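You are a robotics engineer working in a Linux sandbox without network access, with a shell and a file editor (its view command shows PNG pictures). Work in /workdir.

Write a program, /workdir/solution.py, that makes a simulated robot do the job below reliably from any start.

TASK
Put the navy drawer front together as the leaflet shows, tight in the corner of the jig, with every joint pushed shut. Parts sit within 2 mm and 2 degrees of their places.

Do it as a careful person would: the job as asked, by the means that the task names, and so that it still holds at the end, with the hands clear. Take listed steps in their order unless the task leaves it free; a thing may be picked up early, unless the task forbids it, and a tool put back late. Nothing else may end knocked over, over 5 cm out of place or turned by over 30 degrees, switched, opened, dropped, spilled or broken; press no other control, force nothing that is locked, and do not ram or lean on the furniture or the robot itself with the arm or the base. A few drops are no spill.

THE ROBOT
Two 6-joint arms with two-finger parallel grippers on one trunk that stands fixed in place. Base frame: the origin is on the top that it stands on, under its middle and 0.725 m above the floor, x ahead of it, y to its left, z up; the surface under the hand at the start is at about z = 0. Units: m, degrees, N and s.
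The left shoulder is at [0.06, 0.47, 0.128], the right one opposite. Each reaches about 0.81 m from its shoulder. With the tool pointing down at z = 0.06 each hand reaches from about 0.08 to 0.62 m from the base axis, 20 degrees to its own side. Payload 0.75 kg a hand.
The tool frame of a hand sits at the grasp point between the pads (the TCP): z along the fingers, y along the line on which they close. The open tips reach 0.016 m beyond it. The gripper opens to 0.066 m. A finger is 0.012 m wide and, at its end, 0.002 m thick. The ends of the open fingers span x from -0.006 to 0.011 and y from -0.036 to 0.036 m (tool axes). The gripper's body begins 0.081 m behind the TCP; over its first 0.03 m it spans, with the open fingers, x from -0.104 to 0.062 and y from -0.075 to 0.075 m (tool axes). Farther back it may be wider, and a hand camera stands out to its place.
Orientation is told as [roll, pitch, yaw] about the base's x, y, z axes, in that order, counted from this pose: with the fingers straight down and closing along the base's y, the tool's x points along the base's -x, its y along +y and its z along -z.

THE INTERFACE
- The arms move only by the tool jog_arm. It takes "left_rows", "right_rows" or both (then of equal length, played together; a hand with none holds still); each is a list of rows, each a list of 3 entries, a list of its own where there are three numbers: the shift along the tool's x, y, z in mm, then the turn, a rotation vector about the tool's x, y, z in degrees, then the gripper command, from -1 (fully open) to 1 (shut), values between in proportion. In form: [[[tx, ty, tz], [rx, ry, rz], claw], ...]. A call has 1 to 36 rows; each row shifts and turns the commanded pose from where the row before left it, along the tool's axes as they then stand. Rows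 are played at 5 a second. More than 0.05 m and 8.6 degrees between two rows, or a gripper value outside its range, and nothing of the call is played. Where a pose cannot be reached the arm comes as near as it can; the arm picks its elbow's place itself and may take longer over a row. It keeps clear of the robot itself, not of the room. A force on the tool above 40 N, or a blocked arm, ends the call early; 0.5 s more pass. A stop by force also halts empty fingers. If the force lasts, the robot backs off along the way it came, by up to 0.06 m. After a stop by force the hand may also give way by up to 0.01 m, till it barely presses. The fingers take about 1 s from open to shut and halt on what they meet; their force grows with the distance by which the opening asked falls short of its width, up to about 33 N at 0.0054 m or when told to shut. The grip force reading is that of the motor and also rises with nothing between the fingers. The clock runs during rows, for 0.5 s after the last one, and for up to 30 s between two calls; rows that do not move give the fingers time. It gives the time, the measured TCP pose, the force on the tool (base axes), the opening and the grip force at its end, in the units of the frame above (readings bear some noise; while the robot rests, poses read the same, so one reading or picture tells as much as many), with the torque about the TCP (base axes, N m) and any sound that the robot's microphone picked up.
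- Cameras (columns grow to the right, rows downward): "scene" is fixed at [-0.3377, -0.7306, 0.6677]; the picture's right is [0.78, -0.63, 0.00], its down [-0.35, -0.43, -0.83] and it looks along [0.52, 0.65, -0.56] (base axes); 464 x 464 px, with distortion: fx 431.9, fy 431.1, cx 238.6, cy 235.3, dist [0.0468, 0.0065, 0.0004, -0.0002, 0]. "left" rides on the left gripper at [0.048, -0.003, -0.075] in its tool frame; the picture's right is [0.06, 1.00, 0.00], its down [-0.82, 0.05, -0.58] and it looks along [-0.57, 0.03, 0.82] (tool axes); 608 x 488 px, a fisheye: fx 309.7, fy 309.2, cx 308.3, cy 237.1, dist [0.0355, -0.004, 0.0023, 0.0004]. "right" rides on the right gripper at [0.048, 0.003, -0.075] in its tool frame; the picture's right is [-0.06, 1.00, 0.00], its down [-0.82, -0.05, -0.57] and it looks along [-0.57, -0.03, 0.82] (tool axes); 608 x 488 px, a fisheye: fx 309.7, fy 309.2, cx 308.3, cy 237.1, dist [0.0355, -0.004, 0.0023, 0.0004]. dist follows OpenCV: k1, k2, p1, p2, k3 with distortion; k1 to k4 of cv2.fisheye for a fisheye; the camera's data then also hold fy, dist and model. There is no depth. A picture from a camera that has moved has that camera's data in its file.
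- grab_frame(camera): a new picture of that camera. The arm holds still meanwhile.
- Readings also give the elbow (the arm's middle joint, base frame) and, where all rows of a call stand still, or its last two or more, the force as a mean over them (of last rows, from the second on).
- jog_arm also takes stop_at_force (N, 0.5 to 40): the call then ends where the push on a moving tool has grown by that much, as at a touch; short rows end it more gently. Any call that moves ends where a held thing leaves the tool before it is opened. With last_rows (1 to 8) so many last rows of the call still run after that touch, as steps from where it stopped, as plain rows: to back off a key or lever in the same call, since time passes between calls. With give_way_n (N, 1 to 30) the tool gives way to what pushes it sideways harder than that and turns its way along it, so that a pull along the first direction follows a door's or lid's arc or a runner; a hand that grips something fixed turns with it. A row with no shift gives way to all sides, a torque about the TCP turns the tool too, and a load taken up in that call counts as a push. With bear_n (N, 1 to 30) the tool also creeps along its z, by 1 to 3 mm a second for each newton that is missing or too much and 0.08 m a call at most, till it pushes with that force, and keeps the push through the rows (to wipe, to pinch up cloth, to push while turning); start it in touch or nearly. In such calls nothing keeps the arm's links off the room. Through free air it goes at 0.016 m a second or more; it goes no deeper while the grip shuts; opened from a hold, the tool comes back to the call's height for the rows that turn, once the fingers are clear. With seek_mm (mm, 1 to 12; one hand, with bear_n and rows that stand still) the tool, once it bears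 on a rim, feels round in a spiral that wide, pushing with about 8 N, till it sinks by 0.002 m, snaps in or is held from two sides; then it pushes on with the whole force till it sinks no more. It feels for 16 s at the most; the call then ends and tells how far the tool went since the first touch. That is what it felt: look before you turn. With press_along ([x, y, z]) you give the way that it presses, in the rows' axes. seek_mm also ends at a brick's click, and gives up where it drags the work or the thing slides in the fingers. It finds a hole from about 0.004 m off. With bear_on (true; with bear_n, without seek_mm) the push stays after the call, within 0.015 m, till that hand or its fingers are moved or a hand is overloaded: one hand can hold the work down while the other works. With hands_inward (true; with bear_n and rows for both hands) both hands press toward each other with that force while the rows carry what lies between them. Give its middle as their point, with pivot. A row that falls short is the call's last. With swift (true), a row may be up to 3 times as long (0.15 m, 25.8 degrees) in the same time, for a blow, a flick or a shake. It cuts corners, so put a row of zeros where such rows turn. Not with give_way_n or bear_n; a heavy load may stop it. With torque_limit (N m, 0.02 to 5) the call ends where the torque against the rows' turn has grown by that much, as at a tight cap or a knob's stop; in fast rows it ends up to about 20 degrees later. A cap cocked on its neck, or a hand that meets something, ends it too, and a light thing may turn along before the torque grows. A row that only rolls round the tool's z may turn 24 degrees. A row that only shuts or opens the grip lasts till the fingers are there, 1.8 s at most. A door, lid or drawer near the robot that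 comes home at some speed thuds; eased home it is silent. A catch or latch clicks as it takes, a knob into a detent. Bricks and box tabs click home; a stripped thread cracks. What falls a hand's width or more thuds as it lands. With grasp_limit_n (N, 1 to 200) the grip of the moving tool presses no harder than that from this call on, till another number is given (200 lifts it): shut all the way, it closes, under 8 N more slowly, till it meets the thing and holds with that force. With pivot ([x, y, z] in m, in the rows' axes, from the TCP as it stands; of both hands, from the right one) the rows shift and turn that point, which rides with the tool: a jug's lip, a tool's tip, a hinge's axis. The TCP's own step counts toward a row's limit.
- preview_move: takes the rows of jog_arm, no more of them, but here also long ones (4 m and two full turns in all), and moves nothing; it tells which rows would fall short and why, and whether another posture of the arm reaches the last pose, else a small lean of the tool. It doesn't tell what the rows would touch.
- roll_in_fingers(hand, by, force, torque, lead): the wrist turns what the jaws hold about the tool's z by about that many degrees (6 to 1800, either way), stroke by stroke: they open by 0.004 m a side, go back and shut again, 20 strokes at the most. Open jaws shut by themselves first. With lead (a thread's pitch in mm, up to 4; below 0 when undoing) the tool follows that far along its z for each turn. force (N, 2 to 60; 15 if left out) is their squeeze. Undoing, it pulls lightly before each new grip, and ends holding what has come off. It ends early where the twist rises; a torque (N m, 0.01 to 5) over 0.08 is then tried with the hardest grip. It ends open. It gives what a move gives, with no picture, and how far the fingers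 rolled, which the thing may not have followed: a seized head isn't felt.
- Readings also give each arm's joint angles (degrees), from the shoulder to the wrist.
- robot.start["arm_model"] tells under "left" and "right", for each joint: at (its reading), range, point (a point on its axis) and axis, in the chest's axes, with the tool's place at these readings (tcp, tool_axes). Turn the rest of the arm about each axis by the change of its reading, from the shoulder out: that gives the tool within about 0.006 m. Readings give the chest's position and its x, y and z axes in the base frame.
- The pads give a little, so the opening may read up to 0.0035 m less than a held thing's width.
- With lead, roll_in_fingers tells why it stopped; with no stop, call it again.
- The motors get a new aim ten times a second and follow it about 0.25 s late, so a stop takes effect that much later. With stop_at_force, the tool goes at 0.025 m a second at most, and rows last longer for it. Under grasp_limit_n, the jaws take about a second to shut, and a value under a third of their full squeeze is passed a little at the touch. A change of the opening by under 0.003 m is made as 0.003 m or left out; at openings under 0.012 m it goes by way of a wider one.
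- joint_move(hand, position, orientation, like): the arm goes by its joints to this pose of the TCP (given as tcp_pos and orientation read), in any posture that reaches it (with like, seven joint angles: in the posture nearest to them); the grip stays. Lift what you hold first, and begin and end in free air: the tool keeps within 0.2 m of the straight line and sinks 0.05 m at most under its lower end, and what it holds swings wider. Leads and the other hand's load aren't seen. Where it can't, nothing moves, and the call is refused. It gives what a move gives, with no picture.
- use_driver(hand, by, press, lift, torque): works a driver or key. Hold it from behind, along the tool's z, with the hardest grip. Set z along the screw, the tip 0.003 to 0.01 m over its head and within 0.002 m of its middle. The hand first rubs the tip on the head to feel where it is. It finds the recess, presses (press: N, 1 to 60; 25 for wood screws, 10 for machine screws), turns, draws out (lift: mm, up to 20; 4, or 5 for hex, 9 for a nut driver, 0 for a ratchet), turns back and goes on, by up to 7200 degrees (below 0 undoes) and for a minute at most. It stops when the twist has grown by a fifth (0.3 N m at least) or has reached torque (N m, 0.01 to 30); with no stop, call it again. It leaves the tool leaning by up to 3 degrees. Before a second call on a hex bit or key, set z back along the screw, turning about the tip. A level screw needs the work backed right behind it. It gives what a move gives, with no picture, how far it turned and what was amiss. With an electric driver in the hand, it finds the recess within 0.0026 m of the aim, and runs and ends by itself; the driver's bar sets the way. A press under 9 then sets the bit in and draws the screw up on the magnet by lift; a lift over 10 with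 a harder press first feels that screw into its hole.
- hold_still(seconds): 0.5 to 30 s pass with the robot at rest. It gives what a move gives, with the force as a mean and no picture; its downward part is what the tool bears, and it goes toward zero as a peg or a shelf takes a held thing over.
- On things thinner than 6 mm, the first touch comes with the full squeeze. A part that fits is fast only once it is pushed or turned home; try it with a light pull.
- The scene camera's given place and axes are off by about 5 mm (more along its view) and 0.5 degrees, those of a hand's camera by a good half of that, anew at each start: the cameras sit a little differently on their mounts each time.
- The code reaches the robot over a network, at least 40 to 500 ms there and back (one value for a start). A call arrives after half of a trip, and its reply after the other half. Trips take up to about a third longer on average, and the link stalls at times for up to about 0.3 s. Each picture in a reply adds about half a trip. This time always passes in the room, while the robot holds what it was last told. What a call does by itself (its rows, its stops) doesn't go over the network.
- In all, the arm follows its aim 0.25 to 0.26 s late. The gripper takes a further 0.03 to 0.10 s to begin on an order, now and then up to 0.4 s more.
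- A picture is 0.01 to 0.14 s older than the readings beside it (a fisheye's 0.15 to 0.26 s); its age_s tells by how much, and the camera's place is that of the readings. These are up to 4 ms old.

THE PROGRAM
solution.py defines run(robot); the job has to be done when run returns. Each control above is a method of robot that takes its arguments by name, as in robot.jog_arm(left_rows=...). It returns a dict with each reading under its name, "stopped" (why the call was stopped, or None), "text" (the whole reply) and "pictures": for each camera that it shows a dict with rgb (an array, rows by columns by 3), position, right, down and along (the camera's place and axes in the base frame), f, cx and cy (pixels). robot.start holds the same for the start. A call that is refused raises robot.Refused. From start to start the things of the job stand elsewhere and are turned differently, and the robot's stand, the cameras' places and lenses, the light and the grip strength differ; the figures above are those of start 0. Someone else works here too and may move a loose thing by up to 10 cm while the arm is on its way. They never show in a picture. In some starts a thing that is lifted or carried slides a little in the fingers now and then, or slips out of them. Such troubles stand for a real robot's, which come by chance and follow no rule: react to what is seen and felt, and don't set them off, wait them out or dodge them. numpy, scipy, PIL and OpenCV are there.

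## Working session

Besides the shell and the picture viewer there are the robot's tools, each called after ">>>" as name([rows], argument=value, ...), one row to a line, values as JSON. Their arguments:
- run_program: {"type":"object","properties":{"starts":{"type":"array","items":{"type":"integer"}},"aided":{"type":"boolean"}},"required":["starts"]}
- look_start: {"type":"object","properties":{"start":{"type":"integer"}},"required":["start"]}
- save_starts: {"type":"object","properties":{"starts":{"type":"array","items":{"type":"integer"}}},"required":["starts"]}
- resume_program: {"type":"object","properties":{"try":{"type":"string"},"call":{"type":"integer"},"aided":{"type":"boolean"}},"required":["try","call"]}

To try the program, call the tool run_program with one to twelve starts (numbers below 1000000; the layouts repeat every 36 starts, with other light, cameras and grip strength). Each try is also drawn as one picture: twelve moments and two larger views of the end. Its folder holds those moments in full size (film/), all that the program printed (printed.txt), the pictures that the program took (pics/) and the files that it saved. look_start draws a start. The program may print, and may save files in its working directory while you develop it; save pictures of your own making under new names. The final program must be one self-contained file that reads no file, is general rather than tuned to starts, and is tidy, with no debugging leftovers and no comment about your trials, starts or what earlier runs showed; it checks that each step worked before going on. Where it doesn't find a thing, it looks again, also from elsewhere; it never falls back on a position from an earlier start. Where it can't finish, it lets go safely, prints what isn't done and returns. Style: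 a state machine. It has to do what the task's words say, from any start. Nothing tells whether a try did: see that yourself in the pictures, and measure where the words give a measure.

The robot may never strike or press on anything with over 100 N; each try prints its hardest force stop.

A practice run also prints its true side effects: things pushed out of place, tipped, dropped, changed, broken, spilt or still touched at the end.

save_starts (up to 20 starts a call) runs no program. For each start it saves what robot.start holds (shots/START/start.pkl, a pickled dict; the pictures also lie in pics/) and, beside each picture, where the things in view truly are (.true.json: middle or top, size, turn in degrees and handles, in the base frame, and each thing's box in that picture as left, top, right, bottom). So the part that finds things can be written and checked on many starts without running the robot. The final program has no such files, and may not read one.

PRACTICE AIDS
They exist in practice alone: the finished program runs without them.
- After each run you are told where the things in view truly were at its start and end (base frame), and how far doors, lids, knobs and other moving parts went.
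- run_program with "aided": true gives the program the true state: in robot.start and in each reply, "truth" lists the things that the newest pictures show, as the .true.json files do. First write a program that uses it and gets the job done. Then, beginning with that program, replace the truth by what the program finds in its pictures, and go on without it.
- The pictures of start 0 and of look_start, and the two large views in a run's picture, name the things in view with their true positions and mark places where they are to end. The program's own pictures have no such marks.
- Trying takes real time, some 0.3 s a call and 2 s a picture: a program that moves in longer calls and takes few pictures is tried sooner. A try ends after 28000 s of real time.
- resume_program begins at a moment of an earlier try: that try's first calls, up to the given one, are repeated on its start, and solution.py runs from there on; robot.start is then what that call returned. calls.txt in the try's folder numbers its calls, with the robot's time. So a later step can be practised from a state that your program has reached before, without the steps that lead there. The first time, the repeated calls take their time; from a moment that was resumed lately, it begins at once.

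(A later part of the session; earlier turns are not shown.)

>>> run_program(starts=[1,2,6,8,9,20], aided=true)

```text
start 1: the program ran to its end; ended at 73 s after 68 calls; force stops 0; side effects: none; picture: runs/006_start1/film.png
truly, at the start (base frame, m): short stile middle [0.403, -0.399, 0.01], turned -133.0 degrees; short stile middle [0.368, 0.358, 0.01], turned 160.0 degrees; long rail middle [0.295, 0.498, 0.01], turned -30.0 degrees; long rail middle [0.376, -0.174, 0.01], turned 0.0 degrees; center panel middle [0.293, -0.258, 0.006], turned 6.0 degrees; leaflet middle [0.602, 0.106, 0.133], turned -90.0 degrees
truly, at the end (base frame, m): short stile middle [0.403, -0.399, 0.01], turned -133.0 degrees; short stile middle [0.368, 0.358, 0.01], turned 160.0 degrees; long rail middle [0.295, 0.498, 0.01], turned -30.0 degrees; long rail middle [0.376, -0.174, 0.01], turned 0.0 degrees; center panel middle [0.293, -0.258, 0.006], turned 6.0 degrees
, [0, 0, -90]) t 47.0 [0.2838, -0.0134, 0.092] [-0.3, -0.8, -90.5] F [3.8, 8.0, -1.1] op 0.066 0.1 J [63.9, 33.7, 0.0, 66.4, -0.1, 80.7, 154.3] None []
right ('go', array([ 0.282, -0.014,  0.1  ]), [0, 0, 45]) t 51.7 [0.2824, -0.0152, 0.0924] [-0.3, 1.1, 44.5] F [0.7, 1.8, -2.3] op 0.066 0.0 J [63.9, 33.4, 0.0, 66.9, 0.1, 80.9, 19.3] None []
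right ('go', array([ 0.282, -0.014,  0.1  ]), [0, 0, 90]) t 53.8 [0.283, -0.0157, 0.0931] [0.3, 1.1, 89.5] F [-0.4, -0.5, -1.3] op 0.066 0.1 J [63.9, 33.4, 0.0, 66.8, -0.2, 81.0, -25.5] None []
right ('go', array([ 0.282, -0.014,  0.06 ]), [0, 0, 90]) t 54.9 [0.2839, -0.0129, 0.0659] [-0.4, -0.5, 89.7] F [-0.7, -0.2, 0.8] op 0.066 0.1 J [64.0, 34.1, 0.0, 70.9, -0.2, 74.5, -25.8] None []
right ('go', array([ 0.282, -0.014,  0.12 ]), [0, 0, 90]) t 56.0 [0.2823, -0.0167, 0.1079] [0.5, 1.3, 89.7] F [0.4, 1.0, -3.1] op 0.066 0.1 J [63.9, 32.8, 0.0, 64.9, -0.2, 83.7, -25.8] None []
right ('go', array([ 0.302, -0.014,  0.12 ]), [0, 0, 170]) t 59.1 [0.299, -0.014, 0.1212] [0.3, 0.0, 169.7] F [-4.8, -7.5, -0.7] op 0.066 0.0 J [62.3, 33.9, 0.0, 60.5, -0.1, 85.9, -107.3] None []
right ('go', array([ 0.302, -0.014,  0.15 ]), [0, 0, 90]) t 62.2 [0.3006, -0.0148, 0.1473] [0.2, 0.5, 90.4] F [-2.6, -7.2, -2.2] op 0.066 0.2 J [62.2, 34.0, 0.0, 55.4, -0.1, 91.3, -28.3] None []
right ('go', array([ 0.403, -0.399,  0.16 ]), [0, 0, 47.0]) t 64.8 [0.4038, -0.3979, 0.1552] [1.0, 0.0, 47.0] F [5.1, 0.9, 0.1] op 0.066 0.1 J [11.4, 0.5, 0.0, 103.5, 0.8, 76.6, -35.8] None []
right ('go', array([ 0.38254005, -0.42094061,  0.08      ]), [0, 0, 47.0]) t 66.1 [0.3829, -0.4183, 0.0823] [0.5, -0.9, 47.2] F [0.8, 0.5, 1.7] op 0.066 0.0 J [8.5, 0.7, 0.0, 118.2, 1.0, 60.7, -39.2] None []
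right ('go', array([ 0.376, -0.174,  0.16 ]), [0, 0, 0.0]) t 68.2 [0.3744, -0.1775, 0.16] [0.3, 0.4, 0.2] F [-3.9, -5.2, -1.0] op 0.066 0.0 J [42.7, 14.5, 0.0, 83.8, 0.5, 81.7, 42.3] None []
right ('go', array([ 0.346, -0.174,  0.08 ]), [0, 0, 0.0]) t 69.6 [0.3483, -0.1736, 0.0856] [0.8, -0.1, 0.0] F [0.0, 0.3, 1.6] op 0.066 0.0 J [45.6, 15.0, 0.0, 98.0, 0.5, 66.4, 45.3] None []
right ('go', array([ 0.293, -0.258,  0.156]), [0, 0, 6.0]) t 71.1 [0.2937, -0.2556, 0.1547] [0.4, 0.3, 5.7] F [3.8, 5.2, 0.1] op 0.066 0.0 J [42.2, -6.1, 0.0, 111.1, 0.5, 75.0, 36.3] None []
right ('go', array([ 0.26316434, -0.26113585,  0.076     ]), [0, 0, 6.0]) t 72.5 [0.2648, -0.2611, 0.0806] [0.8, -0.3, 5.9] F [0.3, -0.2, 1.5] op 0.066 0.1 J [45.2, -5.3, 0.0, 125.7, 0.6, 58.9, 39.0] None []

start 2: the program ran to its end; ended at 72 s after 68 calls; force stops 0; side effects: none; picture: runs/006_start2/film.png
truly, at the start (base frame, m): short stile middle [0.299, -0.454, 0.01], turned -168.0 degrees; short stile middle [0.231, 0.261, 0.01], turned 180.0 degrees; long rail middle [0.254, 0.337, 0.01], turned 177.0 degrees; long rail middle [0.253, -0.219, 0.01], turned 3.0 degrees; center panel middle [0.31, -0.308, 0.006], turned -6.0 degrees; leaflet middle [0.652, 0.141, 0.133], turned -90.0 degrees
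truly, at the end (base frame, m): short stile middle [0.299, -0.454, 0.01], turned -168.0 degrees; short stile middle [0.231, 0.261, 0.01], turned 180.0 degrees; long rail middle [0.254, 0.337, 0.01], turned 177.0 degrees; long rail middle [0.253, -0.219, 0.01], turned 3.0 degrees; center panel middle [0.31, -0.308, 0.006], turned -6.0 degrees
9 0.0 J [61.0, 45.3, 0.0, 44.7, -0.1, 90.5, 151.2] None []
right ('go', array([0.32715416, 0.01225255, 0.1       ]), [0, 0, 45]) t 51.0 [0.3281, 0.0127, 0.0943] [-0.4, 0.6, 44.6] F [1.8, 3.4, 0.9] op 0.0659 0.0 J [61.0, 45.2, 0.0, 45.4, -0.2, 90.2, 16.4] None []
right ('go', array([0.32715416, 0.01225255, 0.1       ]), [0, 0, 90]) t 53.2 [0.3281, 0.0129, 0.0931] [0.2, 0.7, 89.7] F [5.1, 8.3, 1.2] op 0.0659 0.1 J [61.0, 45.2, 0.0, 45.7, -0.2, 89.9, -28.7] None []
right ('go', array([0.332, 0.021, 0.06 ]), [0, 0, 90]) t 54.2 [0.3337, 0.0228, 0.0651] [-0.4, -0.3, 89.8] F [-0.4, 0.8, 2.4] op 0.0659 0.0 J [61.0, 48.0, 0.0, 45.8, -0.2, 85.8, -28.8] None []
right ('go', array([0.32473124, 0.00787883, 0.12      ]), [0, 0, 90]) t 55.3 [0.3256, 0.0084, 0.1047] [0.6, 1.5, 89.8] F [0.0, 1.1, -2.7] op 0.0659 0.0 J [61.0, 44.6, 0.0, 44.4, -0.2, 92.6, -28.8] None []
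right ('go', array([ 0.33922137, -0.00048736,  0.12      ]), [0, 0, 170]) t 58.4 [0.3389, 0.0015, 0.1102] [1.3, -0.3, 169.8] F [4.2, 8.5, -0.1] op 0.0659 0.1 J [59.5, 44.4, 0.0, 43.9, -0.2, 93.0, -110.4] None []
right ('go', array([ 0.33922137, -0.00048736,  0.15      ]), [0, 0, 90]) t 61.5 [0.3387, 0.0004, 0.1467] [0.1, 0.8, 90.5] F [-2.1, -2.8, -1.1] op 0.0659 0.0 J [59.4, 44.6, 0.0, 36.4, -0.3, 99.7, -31.2] None []
right ('go', array([ 0.299, -0.454,  0.16 ]), [0, 0, 12.0]) t 64.4 [0.3017, -0.4506, 0.1599] [0.8, -0.1, 12.1] F [4.1, 0.2, 0.3] op 0.0659 0.0 J [3.9, -20.5, 0.0, 124.1, 0.8, 76.4, -8.4] None []
right ('go', array([ 0.26965557, -0.46023735,  0.08      ]), [0, 0, 12.0]) t 65.7 [0.271, -0.456, 0.0828] [0.7, -0.5, 12.2] F [-0.2, 0.6, 2.4] op 0.0659 0.1 J [3.1, -20.9, 0.0, 140.2, 0.9, 60.3, -9.6] None []
right ('go', array([ 0.253, -0.219,  0.16 ]), [0, 0, 3.0]) t 67.8 [0.2521, -0.2223, 0.1576] [0.1, 0.1, 3.2] F [-2.3, -3.9, -1.2] op 0.0659 0.0 J [52.1, -6.9, 0.0, 111.4, 0.2, 75.5, 48.9] None []
right ('go', array([ 0.22304111, -0.22057008,  0.08      ]), [0, 0, 3.0]) t 69.0 [0.2269, -0.2201, 0.0835] [0.5, -0.3, 3.0] F [1.0, 0.1, 2.2] op 0.0659 0.0 J [56.2, -4.1, 0.0, 123.8, 0.1, 59.8, 53.1] None []
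right ('go', array([ 0.31 , -0.308,  0.156]), [0, 0, -6.0]) t 70.6 [0.3085, -0.3087, 0.1506] [0.0, 0.9, -6.2] F [-0.1, 1.0, -3.2] op 0.0659 0.0 J [32.6, -9.2, 0.0, 115.4, 0.6, 74.5, 38.6] None []
right ('go', array([ 0.28016434, -0.30486415,  0.076     ]), [0, 0, -6.0]) t 71.9 [0.2821, -0.3051, 0.0812] [0.8, -0.2, -6.0] F [0.6, -1.3, 3.3] op 0.0659 0.0 J [36.3, -8.2, 0.0, 128.8, 0.5, 58.8, 41.9] None []

start 6: the program ran to its end; ended at 102 s after 68 calls; force stops 0; side effects: none; picture: runs/006_start6/film.png
truly, at the start (base frame, m): short stile middle [0.39, -0.478, 0.01], turned 138.0 degrees; short stile middle [0.33, 0.255, 0.01], turned -175.0 degrees; long rail middle [0.441, 0.361, 0.01], turned -163.0 degrees; long rail middle [0.351, -0.264, 0.01], turned 6.0 degrees; center panel middle [0.355, -0.348, 0.006], turned 1.0 degrees; leaflet middle [0.606, 0.039, 0.133], turned -87.0 degrees
truly, at the end (base frame, m): short stile middle [0.39, -0.478, 0.01], turned 138.0 degrees; short stile middle [0.33, 0.255, 0.01], turned -175.0 degrees; long rail middle [0.441, 0.361, 0.01], turned -163.0 degrees; long rail middle [0.351, -0.264, 0.01], turned 6.0 degrees; center panel middle [0.355, -0.348, 0.006], turned 1.0 degrees
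 [0.2858, -0.079, 0.0934] [0.1, -0.7, -90.1] F [2.9, 6.7, -0.5] op 0.066 0.2 J [60.2, 22.0, 0.0, 85.6, -0.5, 72.9, 150.3] None []
right ('go', array([ 0.286, -0.081,  0.1  ]), [0, 0, 45]) t 70.5 [0.2848, -0.082, 0.0942] [-0.6, 0.8, 44.8] F [-0.9, 0.0, -2.1] op 0.066 0.1 J [60.1, 21.7, 0.0, 86.0, -0.4, 73.3, 15.3] None []
right ('go', array([ 0.286, -0.081,  0.1  ]), [0, 0, 90]) t 73.4 [0.2858, -0.0812, 0.0945] [0.0, 0.7, 90.1] F [1.9, 4.8, -1.4] op 0.066 0.0 J [60.0, 21.6, 0.0, 86.0, -0.4, 73.0, -30.0] None []
right ('go', array([ 0.286, -0.081,  0.06 ]), [0, 0, 90]) t 75.4 [0.2873, -0.0786, 0.0663] [-0.7, -0.6, 90.2] F [0.1, 1.8, 2.1] op 0.066 0.1 J [60.0, 23.1, 0.0, 89.4, -0.4, 66.7, -30.1] None []
right ('go', array([ 0.286, -0.081,  0.12 ]), [0, 0, 90]) t 77.2 [0.2852, -0.0831, 0.1089] [0.3, 1.2, 90.1] F [-1.2, 0.7, -3.4] op 0.066 0.0 J [59.9, 20.8, 0.0, 84.4, -0.4, 76.0, -30.1] None []
right ('go', array([ 0.306, -0.081,  0.12 ]), [0, 0, 170]) t 81.2 [0.3029, -0.0833, 0.1208] [0.2, 0.4, 169.9] F [-4.0, -6.2, -0.7] op 0.066 0.0 J [58.1, 21.3, 0.0, 81.4, -0.5, 77.4, -111.8] None []
right ('go', array([ 0.306, -0.081,  0.15 ]), [0, 0, 90]) t 85.0 [0.3037, -0.083, 0.1392] [0.4, 1.2, 90.6] F [-0.3, 0.1, -3.7] op 0.066 0.0 J [57.9, 21.5, 0.0, 77.4, -0.3, 82.3, -32.6] None []
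right ('go', array([ 0.39 , -0.478,  0.16 ]), [0, 0, -42.0]) t 89.8 [0.3868, -0.4778, 0.1583] [0.3, 0.7, -41.4] F [-5.1, 1.1, -2.3] op 0.066 0.1 J [-1.8, -4.2, 0.0, 108.4, 0.7, 76.2, 39.4] None []
right ('go', array([ 0.36770566, -0.45792608,  0.08      ]), [0, 0, -42.0]) t 91.8 [0.3711, -0.4588, 0.0832] [0.8, 0.1, -42.0] F [0.7, -1.7, 2.8] op 0.066 0.0 J [1.6, -2.2, 0.0, 121.5, 0.8, 60.2, 43.1] None []
right ('go', array([ 0.351, -0.264,  0.16 ]), [0, 0, 6.0]) t 94.7 [0.3498, -0.2672, 0.1582] [0.3, -0.2, 5.5] F [-5.0, -4.4, -2.2] op 0.066 0.0 J [34.9, 0.3, 0.0, 103.2, 0.1, 76.3, 29.4] None []
right ('go', array([ 0.32116434, -0.26713585,  0.08      ]), [0, 0, 6.0]) t 96.8 [0.3234, -0.2668, 0.084] [0.6, -0.7, 5.9] F [0.7, -0.6, 1.8] op 0.066 0.1 J [37.6, 1.2, 0.0, 117.2, 0.1, 60.7, 31.5] None []
right ('go', array([ 0.355, -0.348,  0.156]), [0, 0, 1.0]) t 98.8 [0.35, -0.3479, 0.148] [0.0, 1.0, 1.0] F [0.2, 0.3, -3.1] op 0.066 0.0 J [22.6, -5.6, 0.0, 112.0, 0.4, 74.6, 21.5] None []
right ('go', array([ 0.32500457, -0.34852357,  0.076     ]), [0, 0, 1.0]) t 101.0 [0.3279, -0.3478, 0.0813] [0.7, -0.6, 1.1] F [1.7, -0.7, 2.0] op 0.066 0.0 J [24.3, -5.1, 0.0, 125.3, 0.5, 59.0, 22.9] None []

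start 8: the program ran to its end; ended at 72 s after 68 calls; force stops 0; side effects: none; picture: runs/006_start8/film.png
truly, at the start (base frame, m): short stile middle [0.318, -0.508, 0.01], turned -143.0 degrees; short stile middle [0.223, 0.246, 0.01], turned 14.0 degrees; long rail middle [0.391, 0.406, 0.01], turned -8.0 degrees; long rail middle [0.377, -0.271, 0.01], turned 0.0 degrees; center panel middle [0.36, -0.352, 0.006], turned 4.0 degrees; leaflet middle [0.633, 0.061, 0.133], turned -90.0 degrees
truly, at the end (base frame, m): short stile middle [0.318, -0.508, 0.01], turned -143.0 degrees; short stile middle [0.223, 0.246, 0.01], turned 14.0 degrees; long rail middle [0.391, 0.406, 0.01], turned -8.0 degrees; long rail middle [0.377, -0.271, 0.01], turned 0.0 degrees; center panel middle [0.36, -0.352, 0.006], turned 4.0 degrees
.5 [0.3147, -0.0583, 0.0918] [-0.1, -1.1, -90.3] F [4.3, 7.7, 0.1] op 0.0659 0.1 J [58.5, 28.7, 0.0, 75.1, -0.5, 77.2, 148.9] None []
right ('go', array([ 0.313, -0.059,  0.1  ]), [0, 0, 45]) t 51.2 [0.3136, -0.0602, 0.0921] [-0.8, 1.0, 44.6] F [0.4, 1.3, -1.4] op 0.0659 0.2 J [58.5, 28.3, 0.0, 75.6, -0.5, 77.3, 14.0] None []
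right ('go', array([ 0.313, -0.059,  0.1  ]), [0, 0, 90]) t 53.3 [0.3135, -0.0603, 0.0924] [0.2, 1.2, 89.8] F [1.7, 2.7, -0.5] op 0.0659 0.1 J [58.5, 28.3, 0.0, 75.6, -0.5, 77.3, -31.2] None []
right ('go', array([ 0.313, -0.059,  0.06 ]), [0, 0, 90]) t 54.4 [0.3146, -0.0581, 0.0645] [-0.5, 0.1, 90.0] F [1.0, 0.6, 2.2] op 0.0659 0.1 J [58.5, 29.4, 0.0, 79.1, -0.5, 71.2, -31.4] None []
right ('go', array([ 0.313, -0.059,  0.12 ]), [0, 0, 90]) t 55.4 [0.3125, -0.062, 0.1081] [0.5, 1.7, 89.8] F [0.1, 0.7, -2.9] op 0.0659 0.1 J [58.4, 27.6, 0.0, 73.7, -0.5, 80.5, -31.3] None []
right ('go', array([ 0.333, -0.059,  0.12 ]), [0, 0, 170]) t 58.5 [0.3313, -0.0599, 0.1199] [0.5, 0.4, 169.6] F [-4.9, -7.0, -2.0] op 0.0659 0.1 J [56.7, 28.6, 0.0, 69.7, -0.6, 82.0, -112.9] None []
right ('go', array([ 0.333, -0.059,  0.15 ]), [0, 0, 90]) t 61.6 [0.332, -0.0597, 0.1445] [0.1, 1.2, 90.7] F [-3.1, -3.8, -2.6] op 0.0659 0.0 J [56.7, 28.8, 0.0, 64.6, -0.6, 87.7, -34.0] None []
right ('go', array([ 0.318, -0.508,  0.16 ]), [0, 0, 37.0]) t 64.5 [0.3182, -0.5066, 0.1584] [0.4, -0.1, 37.1] F [2.0, -0.3, 0.4] op 0.0659 0.0 J [-8.3, -16.7, 0.0, 121.0, 0.4, 75.9, -45.5] None []
right ('go', array([ 0.29404093, -0.52605445,  0.08      ]), [0, 0, 37.0]) t 65.8 [0.2963, -0.5227, 0.082] [0.2, -0.7, 36.9] F [1.0, 0.7, 2.0] op 0.0659 0.1 J [-13.2, -14.6, 0.0, 134.9, 0.8, 59.3, -50.5] None []
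right ('go', array([ 0.377, -0.271,  0.16 ]), [0, 0, 0.0]) t 67.9 [0.3748, -0.2734, 0.1589] [0.1, 0.0, 0.3] F [-4.4, -3.0, -0.9] op 0.0659 0.0 J [31.9, 3.6, 0.0, 98.9, 0.1, 77.5, 31.5] None []
right ('go', array([ 0.347, -0.271,  0.08 ]), [0, 0, 0.0]) t 69.1 [0.35, -0.2714, 0.084] [0.5, -0.5, 0.0] F [0.8, -0.3, 1.4] op 0.0659 0.1 J [34.4, 4.5, 0.0, 113.0, 0.1, 61.8, 34.2] None []
right ('go', array([ 0.36 , -0.352,  0.156]), [0, 0, 4.0]) t 70.4 [0.3588, -0.3507, 0.1489] [-0.2, 1.1, 3.7] F [-0.3, -0.4, -2.3] op 0.0659 0.1 J [21.7, -4.2, 0.0, 110.3, 0.1, 75.1, 17.9] None []
right ('go', array([ 0.33007308, -0.35409269,  0.076     ]), [0, 0, 4.0]) t 71.7 [0.3336, -0.354, 0.0805] [0.2, -0.3, 4.0] F [1.3, -0.6, 2.4] op 0.0659 0.1 J [22.9, -4.3, 0.0, 124.6, 0.2, 59.3, 18.7] None []

start 9: the program ran to its end; ended at 89 s after 68 calls; force stops 0; side effects: none; picture: runs/006_start9/film.png
truly, at the start (base frame, m): short stile middle [0.402, -0.49, 0.01], turned 151.0 degrees; short stile middle [0.283, 0.231, 0.01], turned 11.0 degrees; long rail middle [0.362, 0.456, 0.01], turned -16.0 degrees; long rail middle [0.416, -0.261, 0.01], turned -177.0 degrees; center panel middle [0.373, -0.364, 0.006], turned 0.0 degrees; leaflet middle [0.627, 0.013, 0.133], turned -97.0 degrees
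truly, at the end (base frame, m): short stile middle [0.402, -0.49, 0.01], turned 151.0 degrees; short stile middle [0.283, 0.231, 0.01], turned 11.0 degrees; long rail middle [0.362, 0.456, 0.01], turned -16.0 degrees; long rail middle [0.416, -0.261, 0.01], turned -177.0 degrees; center panel middle [0.373, -0.364, 0.006], turned 0.0 degrees
, -90]) t 56.7 [0.3119, -0.1057, 0.0959] [0.0, -0.9, -90.0] F [3.7, 6.2, -0.4] op 0.066 0.0 J [55.5, 20.4, 0.0, 87.6, -0.5, 72.7, 145.7] None []
right ('go', array([ 0.307, -0.107,  0.1  ]), [0, 0, 45]) t 61.8 [0.3081, -0.1094, 0.0945] [-0.7, 1.0, 44.5] F [1.6, 2.5, -1.2] op 0.066 0.1 J [55.7, 19.7, 0.0, 88.9, -0.5, 72.5, 11.3] None []
right ('go', array([ 0.307, -0.107,  0.1  ]), [0, 0, 90]) t 64.5 [0.3078, -0.1096, 0.0948] [0.3, 1.2, 89.5] F [-1.4, -0.8, -1.6] op 0.066 0.0 J [55.7, 19.7, 0.0, 88.9, -0.5, 72.5, -33.7] None []
right ('go', array([ 0.307, -0.107,  0.06 ]), [0, 0, 90]) t 66.0 [0.3098, -0.1069, 0.0639] [-0.6, -0.1, 90.1] F [-0.1, 0.4, 2.6] op 0.066 0.1 J [55.7, 21.4, 0.0, 92.5, -0.5, 65.7, -34.2] None []
right ('go', array([ 0.307, -0.107,  0.12 ]), [0, 0, 90]) t 67.5 [0.3062, -0.1117, 0.109] [0.5, 1.5, 90.1] F [0.1, 0.7, -2.9] op 0.066 0.1 J [55.7, 18.6, 0.0, 87.8, -0.5, 75.1, -34.3] None []
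right ('go', array([ 0.327, -0.107,  0.12 ]), [0, 0, 170]) t 71.0 [0.3246, -0.1079, 0.12] [0.5, 0.2, 170.0] F [-3.8, -5.2, -1.2] op 0.066 0.0 J [54.0, 19.9, 0.0, 83.6, -0.5, 76.8, -115.9] None []
right ('go', array([ 0.327, -0.107,  0.15 ]), [0, 0, 90]) t 74.5 [0.3257, -0.1079, 0.1399] [0.5, 1.4, 90.9] F [-0.1, 0.2, -3.1] op 0.066 0.1 J [54.0, 19.9, 0.0, 79.7, -0.5, 81.8, -36.9] None []
right ('go', array([ 0.402, -0.49 ,  0.16 ]), [0, 0, -29.0]) t 78.7 [0.4007, -0.4877, 0.1592] [0.4, 0.5, -28.3] F [-4.7, 0.7, -1.1] op 0.066 0.1 J [-3.3, -1.7, 0.0, 105.3, 0.6, 76.6, 24.8] None []
right ('go', array([ 0.37576141, -0.47545571,  0.08      ]), [0, 0, -29.0]) t 80.5 [0.3771, -0.4772, 0.0838] [0.8, -0.1, -28.9] F [0.5, -0.3, 2.2] op 0.066 0.1 J [-1.7, -1.2, 0.0, 120.2, 0.8, 60.5, 26.7] None []
right ('go', array([ 0.416, -0.261,  0.16 ]), [0, 0, 3.0]) t 82.8 [0.4114, -0.2651, 0.159] [0.0, 0.3, 2.6] F [-6.6, -2.9, -1.6] op 0.066 0.0 J [30.2, 10.4, 0.0, 89.9, 0.2, 80.0, 27.5] None []
right ('go', array([ 0.38604111, -0.26257008,  0.08      ]), [0, 0, 3.0]) t 84.5 [0.3886, -0.2598, 0.0844] [0.3, -0.3, 3.2] F [0.4, 0.7, 2.1] op 0.066 0.0 J [32.5, 11.2, 0.0, 103.8, 0.1, 64.6, 29.2] None []
right ('go', array([ 0.373, -0.364,  0.156]), [0, 0, 0.0]) t 86.4 [0.3739, -0.3609, 0.154] [0.2, 0.4, 0.0] F [5.1, 1.4, 0.3] op 0.066 0.1 J [19.0, -3.0, 0.0, 107.9, 0.3, 75.5, 18.9] None []
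right ('go', array([ 0.343, -0.364,  0.076]), [0, 0, 0.0]) t 88.2 [0.3457, -0.3636, 0.0805] [0.4, -0.3, 0.0] F [0.1, 0.2, 2.0] op 0.066 0.0 J [20.3, -2.9, 0.0, 123.1, 0.4, 59.5, 20.0] None []

start 20: the program ran to its end; ended at 111 s after 68 calls; force stops 0; side effects: none; picture: runs/006_start20/film.png
truly, at the start (base frame, m): short stile middle [0.35, -0.483, 0.01], turned 172.0 degrees; short stile middle [0.328, 0.247, 0.01], turned -25.0 degrees; long rail middle [0.316, 0.453, 0.01], turned -101.0 degrees; long rail middle [0.298, -0.255, 0.01], turned -9.0 degrees; center panel middle [0.355, -0.348, 0.006], turned 1.0 degrees; leaflet middle [0.586, -0.003, 0.133], turned -81.0 degrees
truly, at the end (base frame, m): short stile middle [0.35, -0.483, 0.01], turned 172.0 degrees; short stile middle [0.328, 0.247, 0.01], turned -25.0 degrees; long rail middle [0.316, 0.453, 0.01], turned -101.0 degrees; long rail middle [0.298, -0.255, 0.01], turned -9.0 degrees; center panel middle [0.355, -0.348, 0.006], turned 1.0 degrees; leaflet middle [0.586, -0.003, 0.133], turned -81.0 degrees
65, -0.1205, 0.0971] [0.0, -0.5, -90.3] F [3.1, 5.2, 0.4] op 0.066 0.1 J [59.7, 13.4, 0.0, 98.0, -0.2, 69.1, 150.0] None []
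right ('go', array([ 0.266, -0.123,  0.1  ]), [0, 0, 45]) t 77.6 [0.2649, -0.1232, 0.0971] [-0.3, 0.5, 44.6] F [1.4, 2.5, -1.5] op 0.066 0.1 J [59.5, 13.1, 0.0, 98.4, -0.2, 69.1, 14.9] None []
right ('go', array([ 0.266, -0.123,  0.1  ]), [0, 0, 90]) t 80.8 [0.2653, -0.1229, 0.0974] [0.1, 0.5, 89.5] F [0.9, 3.8, -1.4] op 0.066 0.0 J [59.5, 13.1, 0.0, 98.4, -0.2, 69.0, -29.9] None []
right ('go', array([ 0.266, -0.123,  0.06 ]), [0, 0, 90]) t 83.0 [0.2661, -0.1215, 0.066] [-0.5, -0.6, 89.7] F [0.2, 0.3, 2.4] op 0.066 0.0 J [59.5, 15.0, 0.0, 102.0, -0.2, 62.2, -30.2] None []
right ('go', array([ 0.266, -0.123,  0.12 ]), [0, 0, 90]) t 85.0 [0.2639, -0.1253, 0.1106] [0.3, 0.9, 89.7] F [0.7, 0.5, -3.8] op 0.066 0.0 J [59.5, 12.0, 0.0, 97.2, -0.2, 71.8, -30.2] None []
right ('go', array([ 0.286, -0.123,  0.12 ]), [0, 0, 170]) t 89.3 [0.2839, -0.1237, 0.1205] [0.0, 0.2, 169.9] F [-2.3, -1.1, 0.3] op 0.066 0.1 J [57.2, 12.9, 0.0, 93.9, -0.2, 73.0, -112.7] None []
right ('go', array([ 0.286, -0.123,  0.15 ]), [0, 0, 90]) t 93.3 [0.2838, -0.1243, 0.1418] [0.5, 1.0, 90.7] F [0.4, 0.2, -2.7] op 0.066 0.1 J [57.2, 12.5, 0.0, 90.2, -0.2, 78.4, -33.5] None []
right ('go', array([ 0.35 , -0.483,  0.16 ]), [0, 0, -8.0]) t 97.1 [0.3469, -0.4827, 0.1566] [0.8, 0.5, -7.5] F [-3.7, 1.0, -2.0] op 0.066 0.0 J [-3.2, -11.4, 0.0, 116.4, 0.9, 75.5, 4.1] None []
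right ('go', array([ 0.32029196, -0.47882481,  0.08      ]), [0, 0, -8.0]) t 99.5 [0.3213, -0.4796, 0.0835] [0.9, 0.0, -8.0] F [0.3, 0.1, 2.6] op 0.066 0.0 J [-2.8, -10.9, 0.0, 131.1, 1.0, 59.8, 4.6] None []
right ('go', array([ 0.298, -0.255,  0.16 ]), [0, 0, -9.0]) t 102.5 [0.2964, -0.2586, 0.1586] [0.3, 0.3, -8.7] F [-3.8, -3.2, -1.8] op 0.066 0.0 J [41.5, -6.3, 0.0, 110.6, 0.5, 75.6, 50.1] None []
right ('go', array([ 0.26836935, -0.25030697,  0.08      ]), [0, 0, -9.0]) t 104.8 [0.2703, -0.2489, 0.0842] [0.7, -0.1, -8.8] F [1.5, -1.1, 2.2] op 0.066 0.0 J [46.2, -3.4, 0.0, 122.8, 0.4, 60.0, 54.8] None []
right ('go', array([ 0.355, -0.348,  0.156]), [0, 0, 1.0]) t 107.4 [0.3519, -0.3488, 0.1517] [0.3, 0.6, 0.5] F [-1.3, 0.1, -1.0] op 0.066 0.0 J [22.2, -5.9, 0.0, 111.5, 0.5, 74.8, 21.5] None []
right ('go', array([ 0.32500457, -0.34852357,  0.076     ]), [0, 0, 1.0]) t 109.8 [0.3258, -0.349, 0.0804] [0.7, -0.4, 0.9] F [1.2, -0.6, 1.9] op 0.066 0.0 J [24.2, -5.4, 0.0, 125.8, 0.5, 58.9, 22.9] None []
```

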